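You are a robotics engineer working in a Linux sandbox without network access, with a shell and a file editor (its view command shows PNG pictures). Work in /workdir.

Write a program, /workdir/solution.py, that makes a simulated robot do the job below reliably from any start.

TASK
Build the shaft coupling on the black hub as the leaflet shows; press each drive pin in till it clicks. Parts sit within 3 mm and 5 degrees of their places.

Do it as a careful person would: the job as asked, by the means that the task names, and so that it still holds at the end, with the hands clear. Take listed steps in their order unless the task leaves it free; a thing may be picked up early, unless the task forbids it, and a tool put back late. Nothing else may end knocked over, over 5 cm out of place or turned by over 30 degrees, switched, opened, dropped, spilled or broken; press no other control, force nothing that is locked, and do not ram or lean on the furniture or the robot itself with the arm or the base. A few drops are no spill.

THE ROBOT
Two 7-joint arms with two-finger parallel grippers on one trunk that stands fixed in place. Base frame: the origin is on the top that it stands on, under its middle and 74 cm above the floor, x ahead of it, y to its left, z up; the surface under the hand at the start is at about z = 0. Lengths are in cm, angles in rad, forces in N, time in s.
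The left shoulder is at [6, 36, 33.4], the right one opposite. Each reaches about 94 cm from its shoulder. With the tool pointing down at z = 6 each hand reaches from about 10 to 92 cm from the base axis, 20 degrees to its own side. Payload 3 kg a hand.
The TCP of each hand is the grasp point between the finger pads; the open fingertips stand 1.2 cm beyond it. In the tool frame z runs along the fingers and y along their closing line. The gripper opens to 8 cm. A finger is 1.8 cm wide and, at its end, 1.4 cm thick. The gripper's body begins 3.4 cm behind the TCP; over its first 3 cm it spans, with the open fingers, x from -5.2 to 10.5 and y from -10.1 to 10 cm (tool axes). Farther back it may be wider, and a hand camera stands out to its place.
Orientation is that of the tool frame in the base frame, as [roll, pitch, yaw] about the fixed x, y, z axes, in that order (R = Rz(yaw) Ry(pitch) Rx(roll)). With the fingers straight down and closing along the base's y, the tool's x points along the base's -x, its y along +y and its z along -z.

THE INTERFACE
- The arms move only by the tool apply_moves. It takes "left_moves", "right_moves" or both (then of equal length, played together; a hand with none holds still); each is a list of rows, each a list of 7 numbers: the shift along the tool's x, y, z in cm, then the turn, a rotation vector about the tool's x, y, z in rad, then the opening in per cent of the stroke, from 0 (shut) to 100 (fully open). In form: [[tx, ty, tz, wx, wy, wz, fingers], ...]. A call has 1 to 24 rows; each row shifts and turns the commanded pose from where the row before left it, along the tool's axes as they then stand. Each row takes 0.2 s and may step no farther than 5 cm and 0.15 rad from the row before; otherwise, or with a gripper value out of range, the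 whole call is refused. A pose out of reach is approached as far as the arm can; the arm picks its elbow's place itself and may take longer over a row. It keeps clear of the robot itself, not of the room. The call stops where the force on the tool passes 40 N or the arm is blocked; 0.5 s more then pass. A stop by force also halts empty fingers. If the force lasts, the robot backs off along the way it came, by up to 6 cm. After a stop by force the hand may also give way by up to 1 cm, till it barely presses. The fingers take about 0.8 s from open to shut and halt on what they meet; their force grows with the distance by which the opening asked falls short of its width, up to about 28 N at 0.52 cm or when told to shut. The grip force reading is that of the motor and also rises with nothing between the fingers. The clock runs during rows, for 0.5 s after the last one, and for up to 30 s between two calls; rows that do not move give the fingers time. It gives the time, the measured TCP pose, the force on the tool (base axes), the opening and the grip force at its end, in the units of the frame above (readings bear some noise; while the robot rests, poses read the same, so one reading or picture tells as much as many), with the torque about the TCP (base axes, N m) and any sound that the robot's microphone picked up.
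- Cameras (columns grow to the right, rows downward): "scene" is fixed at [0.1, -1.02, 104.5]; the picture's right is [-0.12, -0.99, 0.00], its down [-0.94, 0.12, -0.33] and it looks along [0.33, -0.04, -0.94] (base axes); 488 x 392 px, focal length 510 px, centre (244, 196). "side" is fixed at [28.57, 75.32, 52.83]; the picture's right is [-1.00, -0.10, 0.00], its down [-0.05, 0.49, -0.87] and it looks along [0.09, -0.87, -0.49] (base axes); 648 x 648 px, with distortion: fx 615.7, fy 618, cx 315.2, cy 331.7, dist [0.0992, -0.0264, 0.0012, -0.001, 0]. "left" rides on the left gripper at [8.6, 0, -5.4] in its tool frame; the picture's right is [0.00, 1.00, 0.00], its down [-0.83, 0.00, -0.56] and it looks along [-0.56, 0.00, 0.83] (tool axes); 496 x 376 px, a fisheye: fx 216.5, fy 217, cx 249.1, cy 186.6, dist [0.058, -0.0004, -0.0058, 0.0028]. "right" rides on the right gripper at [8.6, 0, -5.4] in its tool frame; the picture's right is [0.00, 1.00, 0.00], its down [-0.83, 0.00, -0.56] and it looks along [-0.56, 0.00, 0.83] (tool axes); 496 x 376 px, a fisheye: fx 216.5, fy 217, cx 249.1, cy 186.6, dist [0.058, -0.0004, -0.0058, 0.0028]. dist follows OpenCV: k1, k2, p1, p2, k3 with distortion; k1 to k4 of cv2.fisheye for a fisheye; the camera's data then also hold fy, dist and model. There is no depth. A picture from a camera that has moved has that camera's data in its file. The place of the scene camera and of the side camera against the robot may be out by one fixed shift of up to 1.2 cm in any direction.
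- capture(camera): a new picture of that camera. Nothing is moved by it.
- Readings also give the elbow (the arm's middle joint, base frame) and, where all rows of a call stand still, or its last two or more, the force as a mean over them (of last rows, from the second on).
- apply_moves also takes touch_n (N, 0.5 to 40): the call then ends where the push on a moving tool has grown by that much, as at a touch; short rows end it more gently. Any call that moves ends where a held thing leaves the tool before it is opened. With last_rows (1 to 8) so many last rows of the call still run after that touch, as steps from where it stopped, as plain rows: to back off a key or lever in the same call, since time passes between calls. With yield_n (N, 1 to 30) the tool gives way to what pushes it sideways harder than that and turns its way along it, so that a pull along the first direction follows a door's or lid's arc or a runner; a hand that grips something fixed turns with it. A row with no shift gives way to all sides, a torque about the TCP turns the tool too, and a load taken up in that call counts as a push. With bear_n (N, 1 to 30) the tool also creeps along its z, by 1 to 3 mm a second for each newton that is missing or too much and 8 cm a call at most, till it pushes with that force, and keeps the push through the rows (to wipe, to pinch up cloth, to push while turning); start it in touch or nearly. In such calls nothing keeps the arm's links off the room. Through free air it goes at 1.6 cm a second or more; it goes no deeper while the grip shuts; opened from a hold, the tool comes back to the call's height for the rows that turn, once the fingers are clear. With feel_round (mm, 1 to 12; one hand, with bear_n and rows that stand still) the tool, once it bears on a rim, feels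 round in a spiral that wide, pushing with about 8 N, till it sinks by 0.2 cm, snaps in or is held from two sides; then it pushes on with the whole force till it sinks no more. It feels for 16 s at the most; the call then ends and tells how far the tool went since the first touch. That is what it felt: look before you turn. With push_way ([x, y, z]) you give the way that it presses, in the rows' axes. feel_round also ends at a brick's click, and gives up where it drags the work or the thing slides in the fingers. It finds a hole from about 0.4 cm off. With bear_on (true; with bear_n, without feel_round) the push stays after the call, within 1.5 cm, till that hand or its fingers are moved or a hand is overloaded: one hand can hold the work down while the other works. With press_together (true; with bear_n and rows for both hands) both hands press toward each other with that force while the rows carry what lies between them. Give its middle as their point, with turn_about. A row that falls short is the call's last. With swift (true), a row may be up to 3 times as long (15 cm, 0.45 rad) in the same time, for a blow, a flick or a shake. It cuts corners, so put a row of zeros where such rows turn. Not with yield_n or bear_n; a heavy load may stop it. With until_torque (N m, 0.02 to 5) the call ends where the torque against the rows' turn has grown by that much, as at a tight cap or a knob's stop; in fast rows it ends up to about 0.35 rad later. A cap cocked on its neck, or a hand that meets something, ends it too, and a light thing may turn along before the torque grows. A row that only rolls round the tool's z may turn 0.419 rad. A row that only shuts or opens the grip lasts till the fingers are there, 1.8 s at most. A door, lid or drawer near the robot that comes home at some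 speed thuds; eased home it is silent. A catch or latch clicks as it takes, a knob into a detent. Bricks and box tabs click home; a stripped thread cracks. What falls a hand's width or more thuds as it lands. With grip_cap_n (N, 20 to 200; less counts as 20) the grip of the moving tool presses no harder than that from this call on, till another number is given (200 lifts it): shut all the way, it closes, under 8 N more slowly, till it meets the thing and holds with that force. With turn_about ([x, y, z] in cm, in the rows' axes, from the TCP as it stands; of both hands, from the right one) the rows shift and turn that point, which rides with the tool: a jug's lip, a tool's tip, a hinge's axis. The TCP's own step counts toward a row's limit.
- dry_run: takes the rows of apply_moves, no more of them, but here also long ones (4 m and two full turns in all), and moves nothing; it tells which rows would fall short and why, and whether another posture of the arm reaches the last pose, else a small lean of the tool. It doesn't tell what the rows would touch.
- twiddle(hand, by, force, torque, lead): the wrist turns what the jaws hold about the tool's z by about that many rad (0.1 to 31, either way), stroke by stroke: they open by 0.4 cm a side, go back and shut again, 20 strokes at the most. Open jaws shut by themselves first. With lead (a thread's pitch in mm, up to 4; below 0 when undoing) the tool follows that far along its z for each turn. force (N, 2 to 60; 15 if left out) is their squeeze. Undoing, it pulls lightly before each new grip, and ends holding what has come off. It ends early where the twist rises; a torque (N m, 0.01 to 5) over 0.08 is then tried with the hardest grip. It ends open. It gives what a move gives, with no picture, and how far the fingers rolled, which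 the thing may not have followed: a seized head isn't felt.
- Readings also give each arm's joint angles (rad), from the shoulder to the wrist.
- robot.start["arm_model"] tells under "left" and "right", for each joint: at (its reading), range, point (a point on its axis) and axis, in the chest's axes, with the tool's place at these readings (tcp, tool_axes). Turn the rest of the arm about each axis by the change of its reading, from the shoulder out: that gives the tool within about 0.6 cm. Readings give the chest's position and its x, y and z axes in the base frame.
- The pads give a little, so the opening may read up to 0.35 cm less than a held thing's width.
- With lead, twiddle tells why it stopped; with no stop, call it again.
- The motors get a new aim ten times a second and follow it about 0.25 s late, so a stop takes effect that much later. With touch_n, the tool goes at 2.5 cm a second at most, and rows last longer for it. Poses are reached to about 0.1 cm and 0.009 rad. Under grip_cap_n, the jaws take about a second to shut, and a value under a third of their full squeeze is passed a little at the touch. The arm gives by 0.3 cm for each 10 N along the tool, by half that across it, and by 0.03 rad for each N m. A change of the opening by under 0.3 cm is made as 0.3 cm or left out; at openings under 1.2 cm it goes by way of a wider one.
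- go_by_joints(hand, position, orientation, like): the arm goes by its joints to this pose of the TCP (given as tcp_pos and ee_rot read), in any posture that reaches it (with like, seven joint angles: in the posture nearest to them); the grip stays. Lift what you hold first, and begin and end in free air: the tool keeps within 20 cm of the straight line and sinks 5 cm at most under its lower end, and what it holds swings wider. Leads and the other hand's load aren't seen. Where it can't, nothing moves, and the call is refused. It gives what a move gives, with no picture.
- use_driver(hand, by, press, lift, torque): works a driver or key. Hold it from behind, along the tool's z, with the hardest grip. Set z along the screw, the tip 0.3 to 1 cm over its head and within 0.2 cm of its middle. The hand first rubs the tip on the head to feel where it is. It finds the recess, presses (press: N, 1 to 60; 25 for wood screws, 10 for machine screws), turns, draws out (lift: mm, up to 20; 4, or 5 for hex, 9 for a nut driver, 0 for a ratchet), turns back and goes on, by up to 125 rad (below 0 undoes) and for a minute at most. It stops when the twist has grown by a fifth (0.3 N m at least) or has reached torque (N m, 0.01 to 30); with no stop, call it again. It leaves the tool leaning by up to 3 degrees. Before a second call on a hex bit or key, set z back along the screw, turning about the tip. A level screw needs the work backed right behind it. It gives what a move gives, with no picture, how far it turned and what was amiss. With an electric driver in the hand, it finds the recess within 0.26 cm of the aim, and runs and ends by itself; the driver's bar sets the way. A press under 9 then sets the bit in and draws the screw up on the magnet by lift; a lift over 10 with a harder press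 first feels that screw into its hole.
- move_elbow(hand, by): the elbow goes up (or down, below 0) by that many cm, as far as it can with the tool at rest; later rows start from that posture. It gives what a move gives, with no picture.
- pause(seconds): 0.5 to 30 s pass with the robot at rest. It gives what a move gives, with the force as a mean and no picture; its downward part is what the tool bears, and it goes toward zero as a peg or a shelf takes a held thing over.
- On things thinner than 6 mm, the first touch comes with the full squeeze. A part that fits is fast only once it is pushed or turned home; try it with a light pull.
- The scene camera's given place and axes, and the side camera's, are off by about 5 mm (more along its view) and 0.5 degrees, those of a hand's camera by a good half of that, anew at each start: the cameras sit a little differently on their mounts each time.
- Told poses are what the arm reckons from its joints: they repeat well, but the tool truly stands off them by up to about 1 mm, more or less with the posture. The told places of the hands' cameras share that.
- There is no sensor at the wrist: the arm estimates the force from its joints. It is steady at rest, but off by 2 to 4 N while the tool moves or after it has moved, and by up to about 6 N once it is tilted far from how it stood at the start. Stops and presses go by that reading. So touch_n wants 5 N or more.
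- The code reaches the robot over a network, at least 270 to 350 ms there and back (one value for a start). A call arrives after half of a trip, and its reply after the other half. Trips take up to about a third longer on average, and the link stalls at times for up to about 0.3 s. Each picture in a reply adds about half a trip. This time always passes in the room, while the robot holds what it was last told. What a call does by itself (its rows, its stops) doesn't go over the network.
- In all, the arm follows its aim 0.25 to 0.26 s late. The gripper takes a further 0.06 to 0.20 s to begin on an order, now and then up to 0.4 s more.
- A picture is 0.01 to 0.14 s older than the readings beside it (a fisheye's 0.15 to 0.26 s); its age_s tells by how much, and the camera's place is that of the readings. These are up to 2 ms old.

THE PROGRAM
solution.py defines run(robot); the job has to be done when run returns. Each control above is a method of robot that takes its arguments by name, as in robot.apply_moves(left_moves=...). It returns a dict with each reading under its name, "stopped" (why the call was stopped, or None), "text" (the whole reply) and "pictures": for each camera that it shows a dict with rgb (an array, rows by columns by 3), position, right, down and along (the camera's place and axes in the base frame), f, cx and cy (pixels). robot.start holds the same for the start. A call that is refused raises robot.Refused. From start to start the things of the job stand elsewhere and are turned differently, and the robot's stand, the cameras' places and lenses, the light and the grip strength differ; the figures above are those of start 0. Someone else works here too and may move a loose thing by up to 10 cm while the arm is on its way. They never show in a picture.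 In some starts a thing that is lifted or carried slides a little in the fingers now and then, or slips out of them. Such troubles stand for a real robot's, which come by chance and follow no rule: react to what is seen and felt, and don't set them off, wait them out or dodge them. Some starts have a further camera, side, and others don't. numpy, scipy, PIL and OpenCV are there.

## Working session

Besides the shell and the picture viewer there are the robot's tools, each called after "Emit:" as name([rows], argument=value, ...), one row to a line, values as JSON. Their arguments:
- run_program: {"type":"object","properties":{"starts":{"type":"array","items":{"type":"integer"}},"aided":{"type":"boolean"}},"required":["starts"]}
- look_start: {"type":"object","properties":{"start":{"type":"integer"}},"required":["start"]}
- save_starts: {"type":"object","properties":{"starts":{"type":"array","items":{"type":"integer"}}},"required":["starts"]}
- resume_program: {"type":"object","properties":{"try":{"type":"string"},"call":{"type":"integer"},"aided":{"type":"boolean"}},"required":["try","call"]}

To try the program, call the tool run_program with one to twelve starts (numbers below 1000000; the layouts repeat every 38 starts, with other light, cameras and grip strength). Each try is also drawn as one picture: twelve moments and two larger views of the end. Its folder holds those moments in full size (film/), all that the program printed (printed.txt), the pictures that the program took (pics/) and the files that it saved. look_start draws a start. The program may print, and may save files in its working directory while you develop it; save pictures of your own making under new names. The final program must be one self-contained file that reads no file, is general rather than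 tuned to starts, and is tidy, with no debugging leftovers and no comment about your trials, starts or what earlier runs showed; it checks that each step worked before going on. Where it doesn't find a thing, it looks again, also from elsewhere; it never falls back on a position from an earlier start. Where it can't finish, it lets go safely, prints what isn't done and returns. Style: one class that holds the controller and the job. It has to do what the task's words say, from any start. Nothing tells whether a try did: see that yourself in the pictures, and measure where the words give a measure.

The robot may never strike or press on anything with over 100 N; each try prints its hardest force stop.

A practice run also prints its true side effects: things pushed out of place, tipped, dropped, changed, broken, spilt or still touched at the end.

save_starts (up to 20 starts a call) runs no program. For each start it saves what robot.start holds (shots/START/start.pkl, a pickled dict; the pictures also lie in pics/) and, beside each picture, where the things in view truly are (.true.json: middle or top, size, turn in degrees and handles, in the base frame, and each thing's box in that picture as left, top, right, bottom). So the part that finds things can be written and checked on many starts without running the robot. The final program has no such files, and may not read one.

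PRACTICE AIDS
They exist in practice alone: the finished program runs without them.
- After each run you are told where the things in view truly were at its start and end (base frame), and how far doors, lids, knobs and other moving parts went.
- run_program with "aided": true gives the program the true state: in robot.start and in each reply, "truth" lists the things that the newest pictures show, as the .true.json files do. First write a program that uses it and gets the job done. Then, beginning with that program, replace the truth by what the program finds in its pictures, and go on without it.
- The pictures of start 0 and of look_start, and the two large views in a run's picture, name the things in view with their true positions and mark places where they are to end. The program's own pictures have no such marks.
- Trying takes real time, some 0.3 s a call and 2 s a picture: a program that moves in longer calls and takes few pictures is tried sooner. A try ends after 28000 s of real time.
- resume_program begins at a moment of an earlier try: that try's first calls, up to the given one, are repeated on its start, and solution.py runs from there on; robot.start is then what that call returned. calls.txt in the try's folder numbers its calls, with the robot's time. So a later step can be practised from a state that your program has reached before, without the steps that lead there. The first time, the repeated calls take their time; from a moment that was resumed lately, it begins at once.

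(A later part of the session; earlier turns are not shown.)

```bash
cd /workdir && cat src/c_see.py src/d_survey.py
```

```text
    # ------------------------------------------------------------------ seeing

    def view_of(self, hand, picture):
        """A hand camera's picture with the hand blanked out; `bare` still shows what the hand holds."""
        arm = self.arms[hand]
        rgb = cv2.GaussianBlur(picture["rgb"].astype(np.float32), (0, 0), 0.6) + 4
        green = (rgb[..., 1] > 1.05 * np.maximum(rgb[..., 0], rgb[..., 2])) & (rgb[..., 1] > 30)
        if green.sum() > 3000:
            arm.table_colour = np.median(rgb[green], 0)
        axes = Rotation.from_matrix(np.transpose([picture[k] for k in ("right", "down", "along")])).as_matrix()
        view = Record(hand=hand, tool=self.pose(hand), told=(np.array(picture["position"], float), axes),
                      dist=np.array(picture["dist"]), image=(rgb / arm.table_colour).astype(np.float32),
                      focal=np.array([picture["f"], picture["fy"]]), centre=np.array([picture["cx"], picture["cy"]]))
        palm = np.array([[x, y, z, 0] for x, z in ((2.6, -3.2), (4, -6)) for y in np.linspace(-11, 11, 7)])
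        opening = self.reading[hand + "_width"]
        shapes = palm, finger_balls(opening, [-1]), finger_balls(opening, [1])
        bare = masked(corrected(view, arm.lens_fix), *(placed(shape, *view.tool) for shape in shapes))
        return changed(masked(bare, placed(load_balls(arm.load), *view.tool)) if arm.load else bare, bare=bare)

    def look(self, hand):
        return self.view_of(hand, self.robot.capture(camera=hand)["pictures"][hand])

    def look_at(self, hands, target, distance, tilt=0.0, azimuth=None, aim=0.22):
        """Takes a picture of a point, as nearly from the wanted pose as the arms allow.

        `aim` is the least angle between the fingers and the line of sight."""
        azimuths = AZIMUTHS + (azimuth or 0.0)
        for more_tilt, farther in ((0, 1), (0, 1.3), (0.3, 1.1), (0.3, 1.5), (0.6, 1.2), (0.6, 1.7), (-0.4, 1.5)):
            axes, angle = downward(azimuths, tilt + more_tilt), max(aim, 0.55 * (tilt + more_tilt))
            positions = target - axes @ (LENS + distance * farther * np.array([-np.sin(angle), 0, np.cos(angle)]))
            options = []
            for hand in hands:
                costs = self.costs(hand, positions, axes, self.tool_balls(hand)[len(BODY):] + [0, 0, 0, 1],
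                                   self.obstacles(), approach=0)
                costs += (azimuth is not None) * 8 * np.abs(wrap(AZIMUTHS)) + apart(self.arms[hand].shoulder, target) / 20
                options += [(cost, hand, k) for k, cost in enumerate(costs) if np.isfinite(cost) and positions[k, 2] > 5]
            for _, hand, k in sorted(options)[:3]:
                self.park(OTHER[hand])
                if self.route(hand, positions[k], axes[k]):
                    self.travel(hand, positions[k], axes[k])
                    return self.look(hand)
        raise RuntimeError(f"no hand can look at {np.round(target)}")

    def spot_discs(self, view, kind):
        """The black hub or the cover in a view, as a list of at most one part."""
        cell = 0.25
        points, seen = top_view(view, self.table, PARTS[kind].height, cell, 1.1 * view.position[2] + 8)
        mask = seen.dark if kind == "hub" else seen.pale
        r = np.hypot(*stencil(cell, 8.6))
        around = (r > 7.5) & (r < 8.5)
        score = (share(mask, ((r > 6.1) & (r < 6.7)) | ((r > 2.4) & (r < 3.1))) - share(mask, around)
                 - (share(seen.table, around) < 0.4))
        for i, j, _ in peaks(score, 0.55, 40):
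            angles = np.arange(120) * np.pi / 60
            rings = points[i, j] + np.multiply.outer(BOLT_RADIUS + np.linspace(-0.7, 0.7, 5), heading(angles))
            found = colours(view, rings)
            holes = found.shown & ~(found.dark if kind == "hub" else found.pale)
            sixfold = (holes * np.exp(6j * angles)).mean()
            if abs(sixfold) > 0.06:
                return [Record(kind=kind, xy=points[i, j, :2], yaw=np.angle(sixfold) / 6)]
        return []

    def spot_parts(self, view):
        """The loose parts that a view shows on the table."""
        cell = 0.125
        points, seen = top_view(view, self.table, 0.8, cell, 1.1 * view.position[2] + 3)
        x, y = stencil(cell, 3.4)
        r = np.hypot(x, y)
        parts = self.spot_discs(view, "cover")
        for kind, mask, margin in (("spacer", seen.pale, 0.5), ("collar", seen.collar, 0.45), ("buffer", seen.buffer, 0.8)):
            ring = PARTS[kind]
            wall = (r > ring.bore + 0.1) & (r < ring.radius - 0.05)
            around = (r > ring.radius + margin) & (r < ring.radius + margin + 0.5)
            score = share(mask, wall) - share(mask, around) - (share(seen.table, around) < 0.4)
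            if kind == "spacer":
                score -= share(mask, r < 0.8)
            parts += [Record(kind=kind, xy=points[i, j, :2], yaw=0.0) for i, j, _ in peaks(score, 0.6, 2.2 / cell)]
        scores, yaws = [], np.arange(12) * np.pi / 12
        for yaw in yaws:
            along, across = np.abs(x * np.cos(yaw) + y * np.sin(yaw)), np.abs(y * np.cos(yaw) - x * np.sin(yaw))
            outside = np.maximum(along - PIN.height / 2, across - 0.6)
            scores.append(share(seen.pale, outside < -0.05) - share(seen.pale, (outside > 0.25) & (outside < 0.8)))
        score = np.max(scores, 0) - (share(seen.table, (r > 2.4) & (r < 3.2)) < 0.4)
        for i, j, _ in peaks(score, 0.6, 1.5 / cell):
            pin = Record(kind="pin", xy=points[i, j, :2], yaw=yaws[np.argmax([s[i, j] for s in scores])])
            spine = points[i, j] + np.outer(np.linspace(-2, 2, 9), heading(pin.yaw))
            beside = [colours(view, spine + side * heading(pin.yaw + np.pi / 2)).pale.mean() for side in (-1.3, 1.3)]
            beyond = colours(view, points[i, j] + np.outer([-3.1, 3.1], heading(pin.yaw))).pale
            taken = any(gaps(np.r_[pin.xy, 0.5, 0][None], self.part_blocks(p)) < 0.4 for p in parts)
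            if max(beside) < 0.5 and not beyond.all() and not taken:
                parts.append(pin)
        parts = [p for p in parts if p.kind == "cover" or self.in_sight(view, p)]
        return [p for p in (self.measure([view], p) for p in parts) if p.fit > 0.5]

    def on_table(self, xy, margin):
        return ((xy > self.table[0] + margin) & (xy < self.table[1] - margin)).all(-1)

    def in_sight(self, view, part):
        """Whether a part's place on the table shows in the view, not too slantwise and not hidden."""
        point = at(part.xy, 0.8)
        sight = view.position - point
        if apart(view.position, point) > 1.25 * sight[2] or not self.on_table(part.xy, 2):
            return False
        ray = point + np.outer(np.arange(0, 1, 0.5 / np.linalg.norm(sight)), sight)
        blocks = self.fixtures() + self.hub_blocks() + self.cover_blocks() * (part.kind != "cover")
        return colours(view, circle(point, 2.0, 12)[0]).shown.all() and gaps(np.c_[ray, np.zeros(len(ray))], blocks) > -0.1

    def note(self, view):
        """Brings the list of loose parts up to date with a view."""
        seen, kept = self.spot_parts(view), []
        for old in self.parts:
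            new = self.nearest(seen, old.kind, old.xy, 1.8)
            if new:
                seen = [part for part in seen if part is not new]
                if old.kind == "cover":
                    new.yaw = old.yaw + wrap(new.yaw - old.yaw, SIXTH)
                if new.range < old.range + 8:
                    vars(old).update(vars(new))
            patch = np.concatenate([circle(at(old.xy, 0.6), r * PARTS[old.kind].radius, 12)[0] for r in (0.5, 0.9)])
            bare = self.in_sight(view, old) and colours(view, patch).table.mean() > 0.85
            replaced = any(apart(p.xy, old.xy) < (1.2 if p.kind != old.kind else 2 * PARTS[p.kind].radius - 0.5) for p in seen)
            if new or not (bare or replaced):
                kept.append(old)
        self.parts = kept + seen
        self.parts = [p for p in self.parts if p.kind == "cover" or gaps(np.r_[p.xy, 1, 0][None], self.cover_blocks()) > 0.2]

    def knows(self, part):
        return any(known is part for known in self.parts)

    def count_as_lost(self, part):
        self.parts, self.lost = [known for known in self.parts if known is not part], part

    def missing(self, kind):
        """Whether a part of a kind is neither fitted nor known to lie on the table."""
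        known = [part.kind for part in self.parts] + list(chain(*self.stacks))
        return known.count(kind) < [k for k, _ in STEPS].count(kind)

    @staticmethod
    def nearest(parts, kind, xy, within):
        near = [part for part in parts if part.kind == kind and apart(part.xy, xy) < within]
        return min(near, key=lambda part: apart(part.xy, xy), default=None)

    def part_outlines(self, view, kind, xy, yaw, rise=0.0):
        shape = PARTS[kind]
        if kind == "pin":
            return [(view, *pin_outline(view, at(xy, PIN.radius + rise), heading(yaw)), "grey")]
        if kind == "hub":
            outlines = [(view, *outline(view, xy, 6.66, rise + FACE - 0.4, rise + FACE, 48), "grey")]
            for index in HOLES:
                outlines += self.stack_outlines(view, self.site(index, Record(xy=xy, yaw=yaw)), self.stacks[index], rise)
            return outlines + self.part_outlines(view, "spacer", xy, 0, rise + FACE)[:len(self.stacks[CENTRE])]
        if kind == "cover":
            outlines = [(view, *outline(view, xy, shape.radius, rise, rise + shape.height, 48), "grey")]
            for index in HOLES:
                centre = at(self.site(index, Record(xy=xy, yaw=yaw)), rise + shape.height)
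                outlines.append((view, *circle(centre, COVER_HOLE, 16), "shade"))
            return outlines
        if kind == "buffer":
            return [(view, *outline(view, xy, shape.radius, rise + 0.25, rise + shape.height - 0.25), "buffer")]
        top, material = at(xy, rise + shape.height), "light" if kind == "spacer" else kind
        bore, outward = circle(top, shape.bore + 0.03, 16)
        return [(view, *circle(top, shape.radius - 0.03), material), (view, bore, -outward, material)]

    def stack_outlines(self, view, xy, stack, rise):
        """The edges of one of the hub's holes with what has been fitted there."""
        rim = at(xy, rise + FACE + 0.1)
        if not stack:
            return [(view, *circle(rim, 0.875, 16), "light"), (view, *circle(rim, 0.553, 16), "shade")]
        top = (view, *circle(at(xy, rise + PIN_TOP - 0.08), PIN.radius - 0.03, 16), "light")
        near_side = heading(np.arctan2(*(view.position - rim)[1::-1]) + np.linspace(-1.6, 1.6, 10))
        if stack[-1] == "buffer":
            return self.part_outlines(view, "buffer", xy, 0, rise + PARTS["buffer"].seat)
        if stack[-1] == "collar":
            collar = PARTS["collar"]
            return [top, (view, at(xy, rise + FACE + collar.height) + (collar.radius - 0.03) * near_side, near_side, "collar")]
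        return [top, (view, rim + 0.875 * near_side, near_side, "light")]

    def measure(self, views, part):
        """The part fitted to its edges in the views, and how far it lies off the reckoned height where they tell."""
        fits = []
        large = part.kind in ("hub", "cover")
        for yaw in (part.yaw, part.yaw + np.pi)[:1 + (part.kind == "pin")]:
            x, fit = fit_edges(lambda x: [o for v in views for o in self.part_outlines(v, part.kind, x[:2], *x[2:])],
                               [*part.xy, yaw, 0], [0.5, 0.5, 0.2, 0.15 if len(views) > 1 or large else 0.001],
                               (7, 4, 2.5, 2) if large else (4, 2.5, 2))
            fits.append((x, fit + (taper(views[0], x[:2], x[2]) if part.kind == "pin" else 0)))
        x, fit = max(fits, key=lambda f: f[1])
        fit *= part.kind != "buffer" or stands_upright(views[0], x[:2])
        return changed(part, xy=x[:2], yaw=x[2], rise=x[3], fit=fit, range=np.linalg.norm(views[0].position - at(x)))

    def measure_load(self, view):
        """How the part in a hand sits against where it is thought to be, in its own axes: shift, turn and fit."""
        load = self.arms[view.hand].load
        base, axes = view.tool[0] + view.tool[1] @ load.base, view.tool[1] @ load.axes
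        own = changed(view.bare, position=axes.T @ (view.position - base), axes=axes.T @ view.axes)
        x, fit = fit_edges(lambda x: self.part_outlines(own, load.kind, x[:2], x[3], x[2]), np.zeros(4),
                           [0.1, 0.1, 0.2, 0.03], (8, 5, 3, 2))
        return x[:3], x[3], fit

    # ------------------------------------------------------------------ the lie of the table

    def sweep(self, spots, height, enough=lambda: False):
        views = []
        for spot in spots:
            try:
                views.append(self.look_at(OTHER, at(spot), height, tilt=0.55, aim=0.55))
            except RuntimeError:
                continue
            if self.hub:
                self.note(views[-1])
            if enough():
                break
        return views

    def survey(self):
        """Finds the hub, the fixtures and the parts, and calibrates both cameras on the hub."""
        for hand in OTHER:
            self.withdraw(hand, 40)
        views = self.sweep(SURVEY, 40)
        if len(views) < len(SURVEY) - 2:
            raise RuntimeError("the hands cannot look over the whole table")
        self.find_fixtures(views)
        self.find_hub(views)
        for view in views:
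            self.note(view)
        for hand in OTHER:
            self.calibrate(hand)
        self.parts = self.loose("cover")
        views = [corrected(view, self.arms[view.hand].lens_fix) for view in views]
        self.find_fixtures(views)
        for view in views:
            self.note(view)
        return True

    def find_fixtures(self, views):
        """The table is the green; the rack is the wood on it; the leaflet is the large patch that hides it."""
        cell = 0.25
        grids = [[top_view(view, [(-20, -85), (90, 85)], z, cell) for view in views] for z in (0, RACK_TOP)]
        points = grids[0][0][0][..., :2]
        green = np.any([seen.table for _, seen in grids[0]], 0)
        top = largest_patch(green, 7)
        rows, columns = (top.sum(k) > 0.25 * top.sum(k).max() for k in (1, 0))
        self.table = points[rows][:, columns][[0, -1], [0, -1]]
        inside = self.on_table(points, 4)
        wood = np.sum([seen.wood for _, seen in grids[1]], 0) > 0.5 * np.sum([seen.shown for _, seen in grids[1]], 0)
        rack = largest_patch(wood & inside & (points[..., 0] < 50), 3)
        if rack.sum() * cell ** 2 > 30:
            centre, sides, angle = cv2.minAreaRect(points[rack].astype(np.float32))
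            near = [view for view in views if apart(view.position, centre) < 35]
            x, _ = fit_edges(lambda x: [(v, *box_outline(v, x[:2], x[2], x[3:], RACK_TOP), "wood") for v in near or views],
                             [*centre, np.radians(angle + 90 * (sides[0] > sides[1])), *(np.sort(sides) / 2 - 0.3)],
                             [0.5, 0.5, 0.1, 0.5, 0.5], (8, 5, 3, 2))
            lugs = x[:2] + np.outer([-1, 1], (x[4] + 0.9) * heading(x[2] + np.pi / 2)[:2])
            self.rack = [block(x[:2], RACK_TOP, half=x[3:] - 0.15, yaw=x[2]),
                         *(block(lug, 0.8, half=(0.9, 1.0), yaw=x[2]) for lug in lugs)]
        covered = inside & ~green & (points[..., 0] > 44)
        for view in views:
            for cover in self.spot_discs(view, "cover"):
                covered &= np.linalg.norm(points - cover.xy, axis=-1) > PARTS["cover"].radius + 0.5
        leaflet = largest_patch(covered, 25)
        if leaflet.sum() * cell ** 2 > 100:
            (front, right), left = points[leaflet].min(0), points[leaflet][:, 1].max()
            self.leaflet = block((front + 19.5, (left + right) / 2), LEAFLET_TOP, half=(20, (left - right) / 2 + 0.5),
                                 lean=LEAFLET_LEAN)

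    def find_hub(self, views):
        """Takes the hub from the view that shows it best; looks again from other places if none does."""
        for spots in ([], SURVEY, SEARCH):
            views = views + self.sweep(spots, 36)
            found = [self.measure([view], hub) for view in views for hub in self.spot_discs(view, "hub")]
            found = [hub for hub in found if hub.fit > 0.35]
            if found:
                hub = min(found, key=lambda hub: hub.range)
                self.hub = changed(hub, yaw=self.hub.yaw + wrap(hub.yaw - self.hub.yaw, SIXTH)) if self.hub else hub
                return
        raise RuntimeError("the black hub is nowhere to be seen")

    def look_at_hub(self, hand, azimuth=None, distance=15, tilt=0.0, aim=0.22):
        """Measures the hub afresh with one hand's camera, and follows it if it has been moved."""
        for _ in range(4):
            view = self.look_at([hand], at(self.hub.xy, FACE), distance, tilt, azimuth, aim)
            guesses = [self.hub] + [changed(hub, yaw=self.hub.yaw + wrap(hub.yaw - self.hub.yaw, SIXTH))
                                    for hub in self.spot_discs(view, "hub") if apart(hub.xy, self.hub.xy) > 0.3]
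            hub = max((self.measure([view], guess) for guess in guesses), key=lambda hub: hub.fit)
            if hub.fit < 0.4:
                self.find_hub([self.look_at([hand], at(self.hub.xy), 36, 0.55, aim=0.55)])
                continue
            moved, self.hub = apart(hub.xy, self.hub.xy), hub
            if moved < 1.0:
                return view
        raise RuntimeError("the black hub cannot be made out")

    def calibrate(self, hand):
        """Finds how the camera truly sits on its hand, from pictures of the hub from several sides."""
        for _ in range(3):
            views = [self.look_at_hub(hand, distance=24, tilt=0.5, aim=0.5)]
            first, places = azimuth_of(views[0].tool[1]), []
            for turn, distance in ((1.4, 16), (0, 14), (-1.4, 16)):
                views.append(self.look_at_hub(hand, first + turn, distance))
                places.append(self.hub.xy)
            x, fit = fit_edges(lambda x: [o for v in views for o in self.part_outlines(corrected(v, x[4:]), "hub", x[:2], *x[2:4])],
                               [*np.mean(places, 0), self.hub.yaw, 0, *self.arms[hand].lens_fix],
                               [0.5, 0.5, 0.1, 0.03, 0.3, 0.3, 0.3, 0.005, 0.005, 0.005], (16, 12, 8, 5, 3, 2, 2))
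            if fit > 0.7:
                self.arms[hand].lens_fix = x[4:]
                self.hub = changed(self.hub, xy=x[:2], yaw=x[2], rise=x[3])
                return
        raise RuntimeError(f"the {hand} camera cannot be calibrated")
```

```bash
cd /workdir && cat src/e_plan.py src/f_x_stray.py
```

```text
    # ------------------------------------------------------------------ planning

    @staticmethod
    def grasp_pose(part, grasp):
        """Where the tool holds a lying part. A grasp's turn and offset count from the part's own axes."""
        return at(part.xy) + turn_z(part.yaw) @ grasp.offset, downward(part.yaw + grasp.turn, grasp.tilt)

    def grasp_costs(self, hand, part, grasps, blocks=None):
        """The costs of grasps that share one opening and one need for room."""
        positions, axes = map(np.array, zip(*(self.grasp_pose(part, grasp) for grasp in grasps)))
        return self.costs(hand, positions, axes, finger_balls(grasps[0].opening), blocks or self.obstacles(part),
                          room=grasps[0].room)

    @staticmethod
    def holds_on(kind, effort):
        """The ways to hold a lying part, as (width, [(turn, slide along the tool's x)]).

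        Those of effort 0 suit the part's way to its place; those of more effort only serve to lay it elsewhere."""
        shape = PARTS[kind]
        slides = [(0.0,), (0.0, -0.55, 0.55), (0.0, -0.55, 0.55, -0.85, 0.85)][effort]
        if kind != "pin":
            return [(shape.width, list(product(AZIMUTHS if effort < 2 else np.r_[AZIMUTHS, AZIMUTHS + 0.13], slides)))]
        if effort == 0:
            return [(shape.width, [(0.0, 0.4)])]
        skews = (0.0,) if effort < 2 else (0.0, -0.15, 0.15, -0.3, 0.3)
        return [(shape.width, [(turn + skew, x * np.cos(turn)) for turn in (0, np.pi) for skew in skews[:3]
                               for x in (-2.3, -1.6, -0.6, 0.5)]),
                (2 * PIN_THIN, [(0.0, 2.0), (np.pi, -2.0)]),
                (shape.height, list(product([turn + skew for turn in (-np.pi / 2, np.pi / 2) for skew in skews], slides[:5])))]

    def best_grasp(self, hand, part, effort=0, blocks=None):
        """The best grasp by a hand, or None."""
        best = None
        for tilt, (width, holds), play in product(TILTS if effort else TILTS[:1], self.holds_on(part.kind, effort), (1.5, 0.7)):
            least = max(4 * tilt, -9 * tilt) + 1.5 * (play < 1) + 2 * (width == PIN.height)
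            height = max(least_height(tilt), 0 if part.kind == "pin" else PARTS[part.kind].grip)
            grasps = [Record(hand=hand, turn=turn, tilt=tilt, width=width, opening=width + play, room=0.5 if effort < 2 else 0.15,
                             offset=at(slide * heading(turn), height), cost=least + 0.5 * effort ** 2 * abs(slide))
                      for turn, slide in holds if slide * tilt < 0.15]
            if grasps and least < (best.cost if best else np.inf):
                for grasp, cost in zip(grasps, self.grasp_costs(hand, part, grasps, blocks)):
                    grasp.cost += cost
                    if grasp.cost < (best.cost if best else np.inf):
                        best = grasp
        return best

    def best_seat(self, hand, kind, index, azimuths=AZIMUTHS, hub=None):
        """The cost and the azimuth of the best way for a hand to put a part in its place on the hub."""
        shape, hub = PARTS[kind], hub or self.hub
        before = STEPS[:STEPS.index((kind, index))]
        stacks = [[k for k, i in before if i == site != index] for site in range(CENTRE + 1)]
        azimuths = hub.yaw + azimuths
        positions = np.tile(at(self.site(index, hub), shape.seat + shape.grip), (len(azimuths), 1))
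        blocks = self.fixtures() + self.stack_blocks(stacks, hub) + self.part_blocks(hub)[1:] * (index != CENTRE)
        costs = self.costs(hand, positions, downward(azimuths), finger_balls(shape.width + 0.6), blocks)
        if index != CENTRE:
            costs += 0.3 * np.cos(azimuths - hub.yaw - index * SIXTH) + 0.3
        return costs.min(), azimuths[costs.argmin()]

    def direct_grasp(self, part, seat_costs):
        """The best grasp from which the part can go straight to its place, or None."""
        options = []
        for hand in OTHER:
            seat_cost = seat_costs[OTHER[hand] if part.kind == "pin" else hand]
            grasp = self.best_grasp(hand, part) if np.isfinite(seat_cost) else None
            if grasp:
                options.append((grasp.cost + seat_cost + 0.7 * self.arms[hand].parked, hand, grasp))
        return min(options)[2] if options else None

    def any_grasp(self, part, blocks=None, efforts=(1, 2)):
        for effort in efforts:
            grasps = [grasp for grasp in (self.best_grasp(hand, part, effort, blocks) for hand in OTHER) if grasp]
            if grasps:
                return min(grasps, key=lambda grasp: grasp.cost)
        return None

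    def blockers(self, part):
        """The loose parts that keep the hands from a part."""
        grasp = self.any_grasp(part, self.fixtures() + self.hub_blocks())
        return [other for other in self.parts if grasp and other is not part
                and np.isinf(self.grasp_costs(grasp.hand, part, [grasp], self.part_blocks(other))[0])]

    @staticmethod
    def span(part):
        """How far a lying part reaches from its middle."""
        return PIN.height / 2 if part.kind == "pin" else PARTS[part.kind].radius

    def free_spots(self, part, keep_out=()):
        """Places where a part could lie with room around it, the best first."""
        spots = np.array(list(product(np.arange(16, 60, 2.0), np.arange(-40, 41, 2.0))))
        balls = np.c_[spots, np.full(len(spots), 0.5), np.full(len(spots), self.span(part))][:, None]
        wide = [block(self.hub.xy, 5, 11), *keep_out, self.leaflet + np.array([-5] + [0] * 8)]
        room = gaps(balls, self.obstacles(part) + wide) * self.on_table(spots, 12)
        merit = np.minimum(room, 4.5) - 0.08 * np.hypot(spots[:, 0] - 38, spots[:, 1])
        return [spots[k] for k in np.argsort(-merit) if room[k] > 1.5]

    def hub_place(self):
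        """The nearest place for the hub at which the hands have room to work on all of it."""
        def workable(xy, spare):
            hub = changed(self.hub, xy=xy)
            return (np.hypot(*xy) > 21 + spare and all(apart(arm.shoulder, xy) > 29 + spare for arm in self.arms.values())
                    and all(any(self.best_seat(hand, kind, index, hub=hub)[0] < 5.5 - spare for hand in OTHER)
                            for kind, index in STEPS if kind in ("collar", "cover")))

        if workable(self.hub.xy, 0):
            return self.hub.xy
        for distance, way in product(np.arange(2, 18, 1.0), (0, -0.5, 0.5, -1.0, 1.0, -1.5, 1.5)):
            path = np.linspace(self.hub.xy, self.hub.xy + distance * heading(way)[:2], 6)
            if gaps(np.c_[path[2:], np.tile([1, PARTS["hub"].radius], (4, 1))], self.fixtures()) > 1 and workable(path[-1], 1):
                return path[-1]
        return self.hub.xy

    # ------------------------------------------------------------------ strays

    def unexplained(self, view, kind):
        """The view without the known things that have the colour of a kind of part."""
        alike = [other for other in COLOUR if COLOUR[other] == COLOUR[kind]]
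        blocks = self.stack_blocks([[other for other in stack if other in alike] for stack in self.stacks])
        blocks += [b for part in self.parts if part.kind in alike for b in self.part_blocks(part)]
        if COLOUR[kind] == "pale":
            blocks += [block(self.site(index), FACE, 0.9, bottom=FACE) for index in HOLES]
            blocks += [block(self.hub.xy, SPIGOT_TOP, PARTS["hub"].width / 2, bottom=FACE), *self.rack[1:]]
        return masked(view, *(hull(b, 0.25) for b in blocks))

    def odd_spots(self, view, kind):
        """Small patches of a kind's colour in a view that neither a known part nor the surroundings account for."""
        cell, level = 0.25, 2.5
        points, seen = top_view(self.unexplained(view, kind), self.table, level, cell, view.position[2])
        mask, r = getattr(seen, COLOUR[kind]), np.hypot(*stencil(cell, 5.5))
        score = share(mask, r < PARTS[kind].radius) - 3 * share(mask, (r > 4) & (r < 5.5))
        spots = []
        for i, j, _ in peaks(score, 0.3, 4 / cell):
            foot = points[i, j] + (points[i, j] - view.position) * level / (view.position[2] - level)
            ray = np.insert(np.linspace(foot, view.position, 40), 3, 0.0, -1)
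            if self.on_table(foot[:2], 2) and gaps(ray, self.uprights()) > 1.5:
                spots.append(points[i, j])
        return spots

    def look_round(self, point):
        """Pictures of a point from above and from as many sides as the arms allow."""
        views = [self.look_at(OTHER, point, 18, 0.4, aim=0.3)]
        for turn in (0, 2.1, -2.1):
            with suppress(RuntimeError):
                views.append(self.look_at(OTHER, point, 18, 0.0, azimuth_of(views[0].tool[1]) + turn, 0.4))
        for view in views:
            self.note(view)
        return views

    def locate(self, kind, near, views):
        """The stray where the lines of sight to an odd patch meet; None unless that is a likely place for one."""
        cell, stray = 0.2, Record(kind=kind)
        sideways = np.arange(-6, 6, cell)
        points = at(near) + np.stack(np.meshgrid(sideways, sideways, np.arange(cell / 2, 9, cell), indexing="ij"), -1)
        votes = np.mean([getattr(colours(self.unexplained(view, kind), points.reshape(len(points), -1, 3)), COLOUR[kind])
                         for view in views], 0).reshape(points.shape[:3])
        balls = np.insert(points[..., None, :], 3, 0.0, -1)
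        free = (gaps(balls, self.rack + self.part_blocks(self.hub)) > 0) & (gaps(balls, self.uprights()) > 1)
        solid = (votes > 0.7) & free & self.on_table(points[..., :2], 1)
        density = gaussian_filter(solid * votes, 0.5 / cell, mode="constant")
        if density.max() < 0.22:
            return None
        middle = points.reshape(-1, 3)[density.argmax()]
        body = points[solid & (np.linalg.norm(points - middle, axis=-1) < 2 * self.span(stray) + 0.4)]
        x, y, z = body.mean(0) - 0.3 * UP
        spread, ways = np.linalg.eigh(np.cov(body[:, :2].T))
        long = spread[1] > 2.5 * spread[0]
        reach = PIN.height if kind == "pin" and not long else self.span(stray) + 0.5  # of a standing pin, the top shows
        rests = gaps(np.array([[x, y, z, reach]]), self.obstacles()[len(self.uprights()):] + [TOP]) < 0
        self.robot.note("LOCATE", kind, near.round(1), round(density.max(), 2), len(body), np.round([x, y, z], 2), rests, self.robot.fitted(kind, body.mean(0)))
        return changed(stray, xy=np.array([x, y]), z=z, yaw=np.arctan2(ways[1, 1], ways[0, 1]), long=long) if rests else None

    def stray_grasp(self, stray):
        """The best way to grip a part that lies anyhow, such that the jaws cannot close on a fitted one instead."""
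        width, best = PARTS[stray.kind].width, None
        turns = np.array([0, 0.25, -0.25] if stray.kind == "pin" and stray.long else np.pi / 2 + AZIMUTHS[:12])
        blocks = self.obstacles() + [TOP]
        as_wide = [[kind for kind in stack if PARTS[kind].width > width - 0.6] for stack in self.stacks[:CENTRE]]
        fitted = self.stack_blocks(as_wide) + self.part_blocks(self.hub)[1:]
        for depth, play, tilt, hand in product((0.9, 0.65, 0.4, 0.15), (1.8, 0.9), (0.0, 0.3, -0.3, 0.6), OTHER):
            least = 4 * (0.9 - depth) + 1.5 * (play < 1) + 4 * abs(tilt)
            if best and best.cost < least:
                continue
            height = least_height(tilt) + max(stray.z - depth - 0.17, 0)
            grasps = [Record(hand=hand, turn=turn, tilt=tilt, width=width, opening=width + play, room=0.3,
                             offset=at((stray.z - height) * np.tan(tilt) * heading(turn), height),
                             cost=least + (stray.z < 1.8) * 6 * abs(wrap(turn - turns[0], np.pi)))
                      for turn in np.r_[turns, turns + np.pi]]
            for grasp, cost in zip(grasps, self.grasp_costs(hand, stray, grasps, blocks)):
                grasp.cost += cost
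                between = placed(finger_balls(0.0), *self.grasp_pose(stray, grasp))
                if grasp.cost < (best.cost if best else np.inf) and gaps(between, fitted) > 0:
                    best = grasp
        return best

    def lay_right(self, stray, grasp):
        """Moves a stray to a free spot and sets it down aslant, from where any part falls the right way up."""
        hand = grasp.hand
        position, axes = self.grasp_pose(stray, grasp)
        self.travel(hand, position - 5.5 * axes[:, 2], axes)
        self.arms[hand].opening = grasp.opening
        self.lower(hand, position, 1.5, force=6.0, may_fall_short=True)
        among_pins = apart(stray.xy, self.hub.xy) < PARTS["hub"].radius
        self.set_fingers(hand, grasp.width - 0.6 if among_pins else 0, rest=3)
        if not self.holds(hand):
            self.arms[hand].bad_poses.append((position, axes))
            raise RuntimeError(f"the {hand} hand has not got hold of the stray {stray.kind}")
        tilt = min(grasp.tilt + 0.85, max(TILTS))
        base = at(stray.xy, stray.z - PARTS[stray.kind].height / 2) - self.pose(hand)[0]
        self.arms[hand].load = Record(kind=stray.kind, base=axes.T @ base, axes=axes.T,
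                                      grasp=changed(grasp, turn=0.0, tilt=tilt, offset=least_height(tilt) * UP))
        self.lost = None
        self.withdraw(hand, position[2] + 7)
        self.put_down(hand)

    def drag(self, part, top):
        """Draws a part that cannot be gripped into the open, under the shut fingertips."""
        radius, blocks = PARTS[part.kind].radius, self.obstacles(part)
        paths = at(part.xy, top) + np.linspace(0, DRAG, 7)[:, None] * heading(AZIMUTHS)[:, None]
        hindrance = np.minimum(gaps(np.insert(paths[:, 1:, None], 3, 0.0, -1), blocks) - radius, 0.3).sum(1)
        ends = np.insert(paths[:, -1:] * [1, 1, 0], 3, radius, -1)
        merit = 3 * hindrance + np.minimum(gaps(ends, blocks), 5) - 9 * ~self.on_table(ends[:, 0, :2], 8)
        fingers = finger_balls(0.0)
        for way, tilt, ahead in product(heading(AZIMUTHS[np.argsort(-merit)[:3]]), (0.0, 0.5, 0.8, 0.95), (0.0, 0.5, 1.0, 1.7)):
            if ahead > radius + (0.6 if tilt == 0 else -0.1):
                continue
            axes = downward(AZIMUTHS, tilt)
            touching = at(part.xy, top) + ahead * way - axes @ [-0.9 * (tilt > 0), 0, TIP]
            options = []
            for hand in OTHER:
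                costs = sum(self.costs(hand, touching + 0.05 * UP + run * way, axes, fingers, blocks, approach, 0.15)
                            for run, approach in ((0, 6.0), (DRAG / 3, 0), (2 * DRAG / 3, 0), (DRAG, 0)))
                options.append((costs.min(), hand, touching[costs.argmin()], axes[costs.argmin()]))
            cost, hand, position, axes = min(options, key=lambda option: option[0])
            if np.isfinite(cost):
                self.robot.note("DRAG", part.kind, part.xy.round(2), round(top, 2), way.round(2), tilt, ahead, hand)
                self.travel(hand, position - 5.5 * axes[:, 2], axes)
                self.set_fingers(hand, 0)
                self.lower(hand, position, 1.5, force=5.0, may_fall_short=True)
                if not self.reading["stopped"]:
                    self.move(hand, position - 0.6 * UP, step=0.1, touch_n=5.0, may_fall_short=True)
                self.move(hand, self.pose(hand)[0] - 0.15 * UP, may_fall_short=True)
                self.move(hand, self.arms[hand].aim[0] + DRAG * way, step=0.3, touch_n=15.0, may_fall_short=True)
                self.withdraw(hand)
                part.xy = part.xy + DRAG * way[:2]
                self.count_as_lost(part)
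                return
        raise RuntimeError(f"no hand can get at the {part.kind}")

    def rescue(self, kind, views):
        """One try at getting a stray that shows in the views onto the open table; tells whether there was one."""
        tried = []
        for spot in chain.from_iterable(self.odd_spots(view, kind) for view in views):
            if not self.missing(kind) or any(apart(spot, other) < 4 for other in tried):
                continue
            tried.append(spot)
            stray = self.locate(kind, spot, self.look_round(spot))
            if stray and self.missing(kind):
                self.lost = stray
                grasp = self.stray_grasp(stray)
                if grasp:
                    self.lay_right(stray, grasp)
                elif gaps(np.r_[stray.xy, stray.z, 0][None], self.cover_blocks()) < 0:
                    self.set_aside(self.loose("cover"))
                else:
                    self.drag(stray, stray.z + min(PARTS[kind].radius, PARTS[kind].height / 2))
                return True
        return False

    def find_lost(self):
        """One try at finding a lost part near its last place or on the hub, and at putting it right."""
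        kind = self.lost.kind
        views = self.sweep([self.lost.xy, self.hub.xy], 28, lambda: not self.missing(kind))
        if not self.rescue(kind, views):
            self.lost = None
```

```bash
cd /workdir && cat src/f_handle.py src/g_job.py
```

```text
    # ------------------------------------------------------------------ handling

    def lower(self, hand, position, slow_for, axes=None, force=10.0, step=0.18, **options):
        """Along the fingers to a position under force guard, slowly at the end; tells whether it got there untouched."""
        axes = self.arms[hand].aim[1] if axes is None else axes
        return (self.move(hand, position - slow_for * axes[:, 2], axes, step=0.5, touch_n=10.0, **options)
                and self.move(hand, position, step=step, touch_n=force, **options))

    def close_on(self, hand, kind, width):
        """Grips a part; only lightly if it is of rubber, or a pin that could shoot out from between its ends."""
        lightly = kind == "buffer" or width == PIN.height
        if lightly:
            self.set_fingers(hand, width + 0.15, rest=1)
        self.set_fingers(hand, width - 0.5 if lightly else 0, rest=1)
        if self.reading["stopped"]:
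            self.move(hand, rest=4)
        if not self.holds(hand, width - min(0.6, width / 4), width + 0.2):
            self.release(hand, width + 1.0)
            raise RuntimeError(f"the {hand} hand has not got hold of the {kind}")

    def release(self, hand, opening):
        self.arms[hand].load = None
        self.set_fingers(hand, opening, rest=2)

    def grip(self, part, grasp):
        """From above a part down around it and shut."""
        hand = grasp.hand
        position, axes = self.grasp_pose(part, grasp)
        self.arms[hand].opening = grasp.opening
        arrived = self.lower(hand, position, 0.5, axes=axes, step=0.25, may_fall_short=True)
        if not arrived and np.linalg.norm(self.pose(hand)[0] - position) > 0.4:
            self.arms[hand].bad_poses.append((position, axes))
            raise RuntimeError(f"the fingers do not get down beside the {part.kind}")
        self.close_on(hand, part.kind, grasp.width)

    def pick(self, part, grasp):
        """Checks from two places that a part lies still, grips it and lifts it. False if it lay otherwise."""
        hand, yaw, tilt = grasp.hand, part.yaw, max(grasp.tilt, 0)
        first = self.look_at([hand], at(part.xy, 0.8), 13 + 2 * PARTS[part.kind].radius + 6 * tilt, tilt, yaw + grasp.turn)
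        self.note(first)
        if not self.knows(part) or abs(wrap(part.yaw - yaw)) > 1 or np.isinf(self.grasp_costs(hand, part, [grasp])[0]):
            return False
        position, axes = self.grasp_pose(part, grasp)
        self.set_fingers(hand, grasp.opening)
        self.travel(hand, position - 5.5 * axes[:, 2], axes)
        if grasp.tilt > -0.3:
            second = self.look(hand)
            again = self.measure([second], part)
            if again.fit < 0.3 or apart(again.xy, part.xy) > 0.4:
                self.count_as_lost(part)
                return False
            vars(part).update(vars(self.measure([first, second], part)))
            if abs(wrap(part.yaw - yaw)) > 1:
                return False
        self.count_as_lost(part)
        self.grip(part, grasp)
        position, axes = self.pose(hand)
        base, turned = at(part.xy), turn_z(part.yaw)
        base -= axes[:, 1] * (axes[:, 1] @ (base - position))
        if part.kind == "pin":
            base, turned = base + turned @ [PIN.height / 2, 0, PIN.radius], turned @ turn_y(-np.pi / 2)
        self.arms[hand].load = Record(kind=part.kind, base=axes.T @ (base - position), axes=axes.T @ turned, grasp=grasp)
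        self.lost = None
        self.withdraw(hand)
        return True

    def put_down(self, hand, wanted=lambda part: True, keep_out=()):
        """Lays what a hand holds on a free spot, if possible one that is as wanted."""
        load = self.arms[hand].load
        grasp = changed(load.grasp, opening=load.grasp.width + 1.0, room=0.5)
        for _ in range(3):
            part = Record(kind=load.kind, range=99.0)
            choice = None
            for xy in self.free_spots(part, keep_out)[:60:3]:
                turns = AZIMUTHS[::2]
                laid = [changed(part, xy=xy, yaw=yaw) for yaw in turns]
                positions, axes = map(np.array, zip(*(self.grasp_pose(p, grasp) for p in laid)))
                costs = self.costs(hand, positions, axes, finger_balls(grasp.opening), self.obstacles())
                options = [laid[k] for k in np.argsort(costs) if np.isfinite(costs[k])]
                good = next((p for p in options if wanted(p)), None)
                choice = good or choice or next(iter(options), None)
                if good:
                    break
            if choice is None:
                break
            self.note(self.look_at([hand], at(choice.xy), 18, 0.6 * grasp.tilt, choice.yaw + grasp.turn))
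            if np.isfinite(self.grasp_costs(hand, choice, [grasp])[0]) and gaps(
                    np.r_[choice.xy, 0.5, self.span(choice)][None], self.obstacles()) > 1.0:
                position, axes = self.grasp_pose(choice, grasp)
                self.travel(hand, position - 6 * axes[:, 2], axes)
                self.lower(hand, position - 0.05 * UP, 1.2, force=7.0)
                self.release(hand, grasp.opening)
                self.withdraw(hand)
                self.parts.append(choice)
                return
        raise RuntimeError(f"there is no free spot for the {load.kind}")

    def hand_over(self, giver):
        """The other hand takes the pin by its thick end, so that it points along the fingers."""
        taker = OTHER[giver]
        side = np.sign(self.arms[giver].shoulder[1])
        position, axes = at((42, -15 * side), 18), downward(side * (np.pi / 2 + 0.1), -0.35)
        load = self.arms[giver].load
        taking = axes @ np.array([[0, 0, 1], [0, -1, 0], [1, 0, 0]])
        thick_end = position + axes @ (load.base - [PIN.height, 0, 0])
        grip = thick_end + (PIN.height - PIN.grip) * taking[:, 2]
        self.travel(giver, position, axes)
        self.travel(taker, grip - 7 * taking[:, 2], taking, alone=False)
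        try:
            self.arms[taker].opening = PIN.width + 1.5
            if not self.move(taker, grip, step=0.45, touch_n=10.0):
                raise RuntimeError("the taking hand bumped against the pin")
            self.close_on(taker, "pin", PIN.width)
            self.release(giver, PIN.width + 1.5)
            slanted = Record(hand=taker, turn=0.0, tilt=1.0, width=PIN.width, offset=np.array([-1.4, 0, 2.8]))
            self.arms[taker].load = Record(kind="pin", base=PIN.grip * UP, axes=downward(0.0), grasp=slanted)
        finally:
            leaving = giver if self.arms[taker].load else taker
            self.move(leaving, self.arms[leaving].aim[0] - 9 * self.arms[leaving].aim[1][:, 2], step=2.5)
        return taker

    def thread(self, hand, kind, home):
        """Brings a held part down into its place, feeling for the way in where it meets a rim."""
        def short():
            return self.pose(hand)[0][2] - home[2]

        entry = {"spacer": SPIGOT_TOP, "pin": FACE}.get(kind, PIN_TOP) - PARTS[kind].seat
        if self.lower(hand, home + (entry - 0.8) * UP, 1.3, force=6.0, step=0.1) and kind != "pin":
            self.move(hand, home - 0.1 * UP, step=0.2, touch_n=8.0)
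        self.robot.note("SHORT", kind, self.clicked, np.round(self.pose(hand)[0] - home, 2))
        for _ in range(2):
            if short() > (0.85 if kind == "pin" else 0.25):
                self.move(hand, rest=4, bear_n=12.0, feel_round=4.0)
        if short() > entry - 0.5:
            raise RuntimeError(f"the {kind} does not find its way in")
        if kind == "pin" and not self.clicked:
            self.move(hand, at(self.arms[hand].aim[0], home[2] - 0.9), step=0.13, touch_n=28.0)

    def press(self, hand, kind, xy):
        """Presses a part on the hub down with the fingertips; tells how far it then stands proud."""
        shape = PARTS[kind]
        top = at(xy, shape.seat + (BOSS_TOP if kind == "cover" else shape.height) + TIP)
        self.withdraw(hand, max(FREE_HEIGHT, top[2] + 2.5))
        self.set_fingers(hand, 0 if kind == "pin" else 2 * shape.bore + 0.45)
        depth, force = (2.0, 38.0) if kind == "pin" else (1.2, 14.0)
        self.lower(hand, top - depth * UP, depth + 0.8, force=force, step=0.15)
        proud = self.pose(hand)[0][2] - top[2]
        self.robot.note("PRESS", kind, self.clicked, round(proud, 2))
        self.withdraw(hand, max(FREE_HEIGHT, top[2] + proud + 1.5))
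        return proud

    def seat(self, hand, index):
        """Puts what a hand holds in its place on the hub."""
        load = self.arms[hand].load
        kind, shape = load.kind, PARTS[load.kind]
        turns = np.arange(6) * SIXTH + load.grasp.turn if kind == "cover" else AZIMUTHS
        cost, azimuth = self.best_seat(hand, kind, index, turns)
        if np.isinf(cost):
            raise RuntimeError(f"the {hand} hand cannot reach the {kind}'s place")
        turn = azimuth - self.hub.yaw
        view = self.look_at_hub(hand, azimuth, *((17, 0.0, 0.0) if kind == "cover" else ()))
        if kind == "cover":
            shift, twist, fit = self.measure_load(view)
            self.robot.note("INHAND", kind, np.round(load.base, 2), np.round(load.axes @ shift, 2), round(twist, 3), round(fit, 2))
            if fit < 0.25:
                raise RuntimeError("the cover does not sit in the hand as it should")
            load.base, turn = load.base + load.axes @ shift, turn - twist
        axes = downward(self.hub.yaw + turn)
        home = at(self.site(index), shape.seat) - axes @ load.base
        self.unchecked = Record(hand=hand, load=load, turn=turn)
        self.travel(hand, home + (PIN_TOP + 1.5 - shape.seat) * UP, axes)
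        self.clicked = False
        self.thread(hand, kind, home)
        self.release(hand, shape.width + 0.6)
        self.check_seat(index)

    def check_seat(self, index):
        """Makes sure of the part under the hand by its click or by touch. One that stays proud is taken off again."""
        hand, load = self.unchecked.hand, self.unchecked.load
        kind, shape = load.kind, PARTS[load.kind]
        position, axes = self.pose(hand)
        xy = self.site(index) + axes[:2, 1] * (axes[:2, 1] @ (position[:2] - self.site(index)))
        proud = 0.0 if kind == "pin" and self.clicked else self.press(hand, kind, xy)
        self.robot.note("SHOWS", kind, index, self.clicked, round(proud, 2), self.robot.fitted(kind, self.site(index)))
        if (self.clicked or abs(proud) < 0.15) if kind == "pin" else abs(proud) < 0.4:
            self.stacks[index].append(kind)
        elif proud > 0:
            self.set_fingers(hand, shape.width + 1.2)
            self.lower(hand, at(xy, shape.seat + shape.grip + proud - 0.1), 0.5)
            self.close_on(hand, kind, shape.width)
            self.arms[hand].load = load
            self.withdraw(hand, PIN_TOP + 1.5 + shape.grip)
            raise RuntimeError(f"the {kind} does not go home")
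        self.unchecked = None
        self.withdraw(hand)

    def check_again(self, index):
        """Comes back to a place on the hub after trouble there, to feel whether the part has stayed."""
        hand, shape = self.unchecked.hand, PARTS[self.unchecked.load.kind]
        self.look_at_hub(hand, self.hub.yaw + self.unchecked.turn, 18)
        self.travel(hand, at(self.site(index), PIN_TOP + 2.5 + shape.grip), downward(self.hub.yaw + self.unchecked.turn))
        self.clicked = False
        self.check_seat(index)

    # ------------------------------------------------------------------ the job

    def loose(self, kind):
        """The loose parts of a kind, those near the hub first."""
        return sorted((part for part in self.parts if part.kind == kind), key=lambda part: apart(part.xy, self.hub.xy))

    def search(self, kind):
        """Looks all over the table for a part, first lying as it should and then anyhow. At last it shifts the cover."""
        for spots, height in ((SURVEY, 40), ([self.hub.xy] + SEARCH, 32)):
            views = self.sweep(spots, height, lambda: self.loose(kind))
            if self.loose(kind) or self.rescue(kind, views):
                return
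        if self.loose("cover"):
            self.set_aside(self.loose("cover"))
        raise RuntimeError(f"no {kind} is to be seen")

    def set_aside(self, parts, wanted=lambda part: True, keep_out=()):
        """One try at laying the first of the parts that a hand can get at on a free spot, or else one in the way."""
        for part in chain(parts, chain.from_iterable(map(self.blockers, parts))):
            grasp = self.any_grasp(part)
            if grasp:
                if self.pick(part, grasp):
                    self.put_down(grasp.hand, wanted, keep_out)
                return
        part = parts[0]
        self.note(self.look_at(OTHER, at(part.xy), 18))
        if self.knows(part) and not self.any_grasp(part):
            self.drag(part, 2 * PIN.radius if part.kind == "pin" else PARTS[part.kind].height)

    def place_hub(self):
        """One try at bringing the hub where the hands reach all of it; tells whether it is there."""
        goal = self.hub_place()
        if apart(goal, self.hub.xy) < 1:
            return True
        way = [block(xy, FACE, PARTS["hub"].radius + 1.5) for xy in np.linspace(self.hub.xy, goal, 5)]
        in_the_way = [part for part in self.parts if gaps(np.r_[part.xy, 1, self.span(part)][None], way) < 0]
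        if in_the_way:
            self.set_aside(in_the_way, keep_out=[block(goal, FACE, 11)] + way)
            return False
        grasp = self.any_grasp(self.hub, self.obstacles(self.hub) + self.part_blocks(self.hub)[:1])
        if not grasp:
            return True
        hand = grasp.hand
        self.look_at_hub(hand, self.hub.yaw + grasp.turn, tilt=grasp.tilt)
        position, axes = self.grasp_pose(self.hub, grasp)
        self.travel(hand, position - 5.5 * axes[:, 2], axes)
        self.grip(self.hub, grasp)
        position, by = self.arms[hand].aim[0], at(goal - self.hub.xy)
        try:
            for waypoint in (position + 0.6 * UP, position + 0.6 * UP + by):
                self.move(hand, waypoint, step=0.4)
            self.move(hand, position + by, step=0.2, touch_n=10.0)
        finally:
            self.hub.xy = self.hub.xy + (self.pose(hand)[0] - position)[:2]
            self.release(hand, grasp.opening)
        self.withdraw(hand)
        for hand in OTHER:
            self.calibrate(hand)
        return False

    def make_room(self):
        """One try at laying aside a part that the pins on the hub would hem in; tells whether there is none."""
        built = self.fixtures() + self.part_blocks(self.hub) + self.stack_blocks([["pin"] for _ in HOLES])
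        hemmed = [part for part in self.parts if not self.any_grasp(part, built, [1]) and self.any_grasp(part)]
        if hemmed:
            self.set_aside(hemmed)
        return not hemmed

    def fetch(self, kind, index):
        """Brings a part to its place. One that lies badly for that is only laid better."""
        seat_costs = {hand: self.best_seat(hand, kind, index)[0] for hand in OTHER}
        if np.isinf(min(seat_costs.values())):
            raise RuntimeError(f"no hand reaches the {kind}'s place")
        parts = self.loose(kind)
        for part in parts:
            grasp = self.direct_grasp(part, seat_costs)
            if grasp:
                if self.pick(part, grasp):
                    self.seat(self.hand_over(grasp.hand) if kind == "pin" else grasp.hand, index)
                return
        self.set_aside(parts, lambda laid: self.direct_grasp(laid, seat_costs))

    def fit(self, kind, index):
        """One try at fitting a part; tells whether it is fitted."""
        if self.unchecked:
            self.check_again(index)
        elif self.lost:
            self.find_lost()
        elif self.loose(kind):
            self.fetch(kind, index)
        else:
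            self.search(kind)
        return kind in self.stacks[index]

    def clear_hands(self):
        """Brings both hands into free air, empty."""
        for hand, arm in self.arms.items():
            if not arm.load and self.reading[hand + "_grip_force"] > 3 and self.reading[hand + "_width"] > 0.3:
                self.release(hand, self.reading[hand + "_width"] + 1.2)
            self.withdraw(hand)
        for hand, arm in self.arms.items():
            self.back_out(hand)
            if arm.load:
                self.put_down(hand)

    def persist(self, step, *arguments):
        """Tries a step till it tells that it is done."""
        deadline = self.reading["time_s"] + PATIENCE
        for attempt in range(TRIES):
            if self.reading["time_s"] > deadline:
                break
            if attempt % (TRIES // 2) == 0:
                for arm in self.arms.values():
                    arm.bad_poses = []
            try:
                self.clear_hands()
                if step(*arguments):
                    return
            except (RuntimeError, ValueError, self.robot.Refused) as trouble:
                print(f"Trouble: {trouble}")
                self.robot.note("TROUBLE", trouble)
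        raise RuntimeError(f"{step.__name__} fails time after time")

    def stand_down(self):
        """Leaves both hands empty and clear of the work, as far as that can be done."""
        for step, *arguments in ((self.clear_hands,), *product((self.let_go, self.park), OTHER)):
            try:
                step(*arguments)
            except (RuntimeError, ValueError, self.robot.Refused) as trouble:
                print(f"Trouble: {trouble}")

    def let_go(self, hand):
        """Sets a part that is still held down on whatever lies below."""
        load = self.arms[hand].load
        if load:
            self.move(hand, at(self.pose(hand)[0]), step=0.3, touch_n=7.0, may_fall_short=True)
            self.release(hand, load.grasp.width + 1.0)
            self.withdraw(hand, self.pose(hand)[0][2] + 8)

    def build(self):
        try:
            for step in (self.survey, self.place_hub, self.make_room):
                self.persist(step)
            for kind, index in STEPS:
                self.persist(self.fit, kind, index)
        except RuntimeError as trouble:
            print(f"Giving up: {trouble}")
        self.stand_down()
        missing = [kind for kind, index in STEPS if kind not in self.stacks[index]]
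        print("Not fitted: " + ", ".join(missing) if missing else "The coupling is built.")
```

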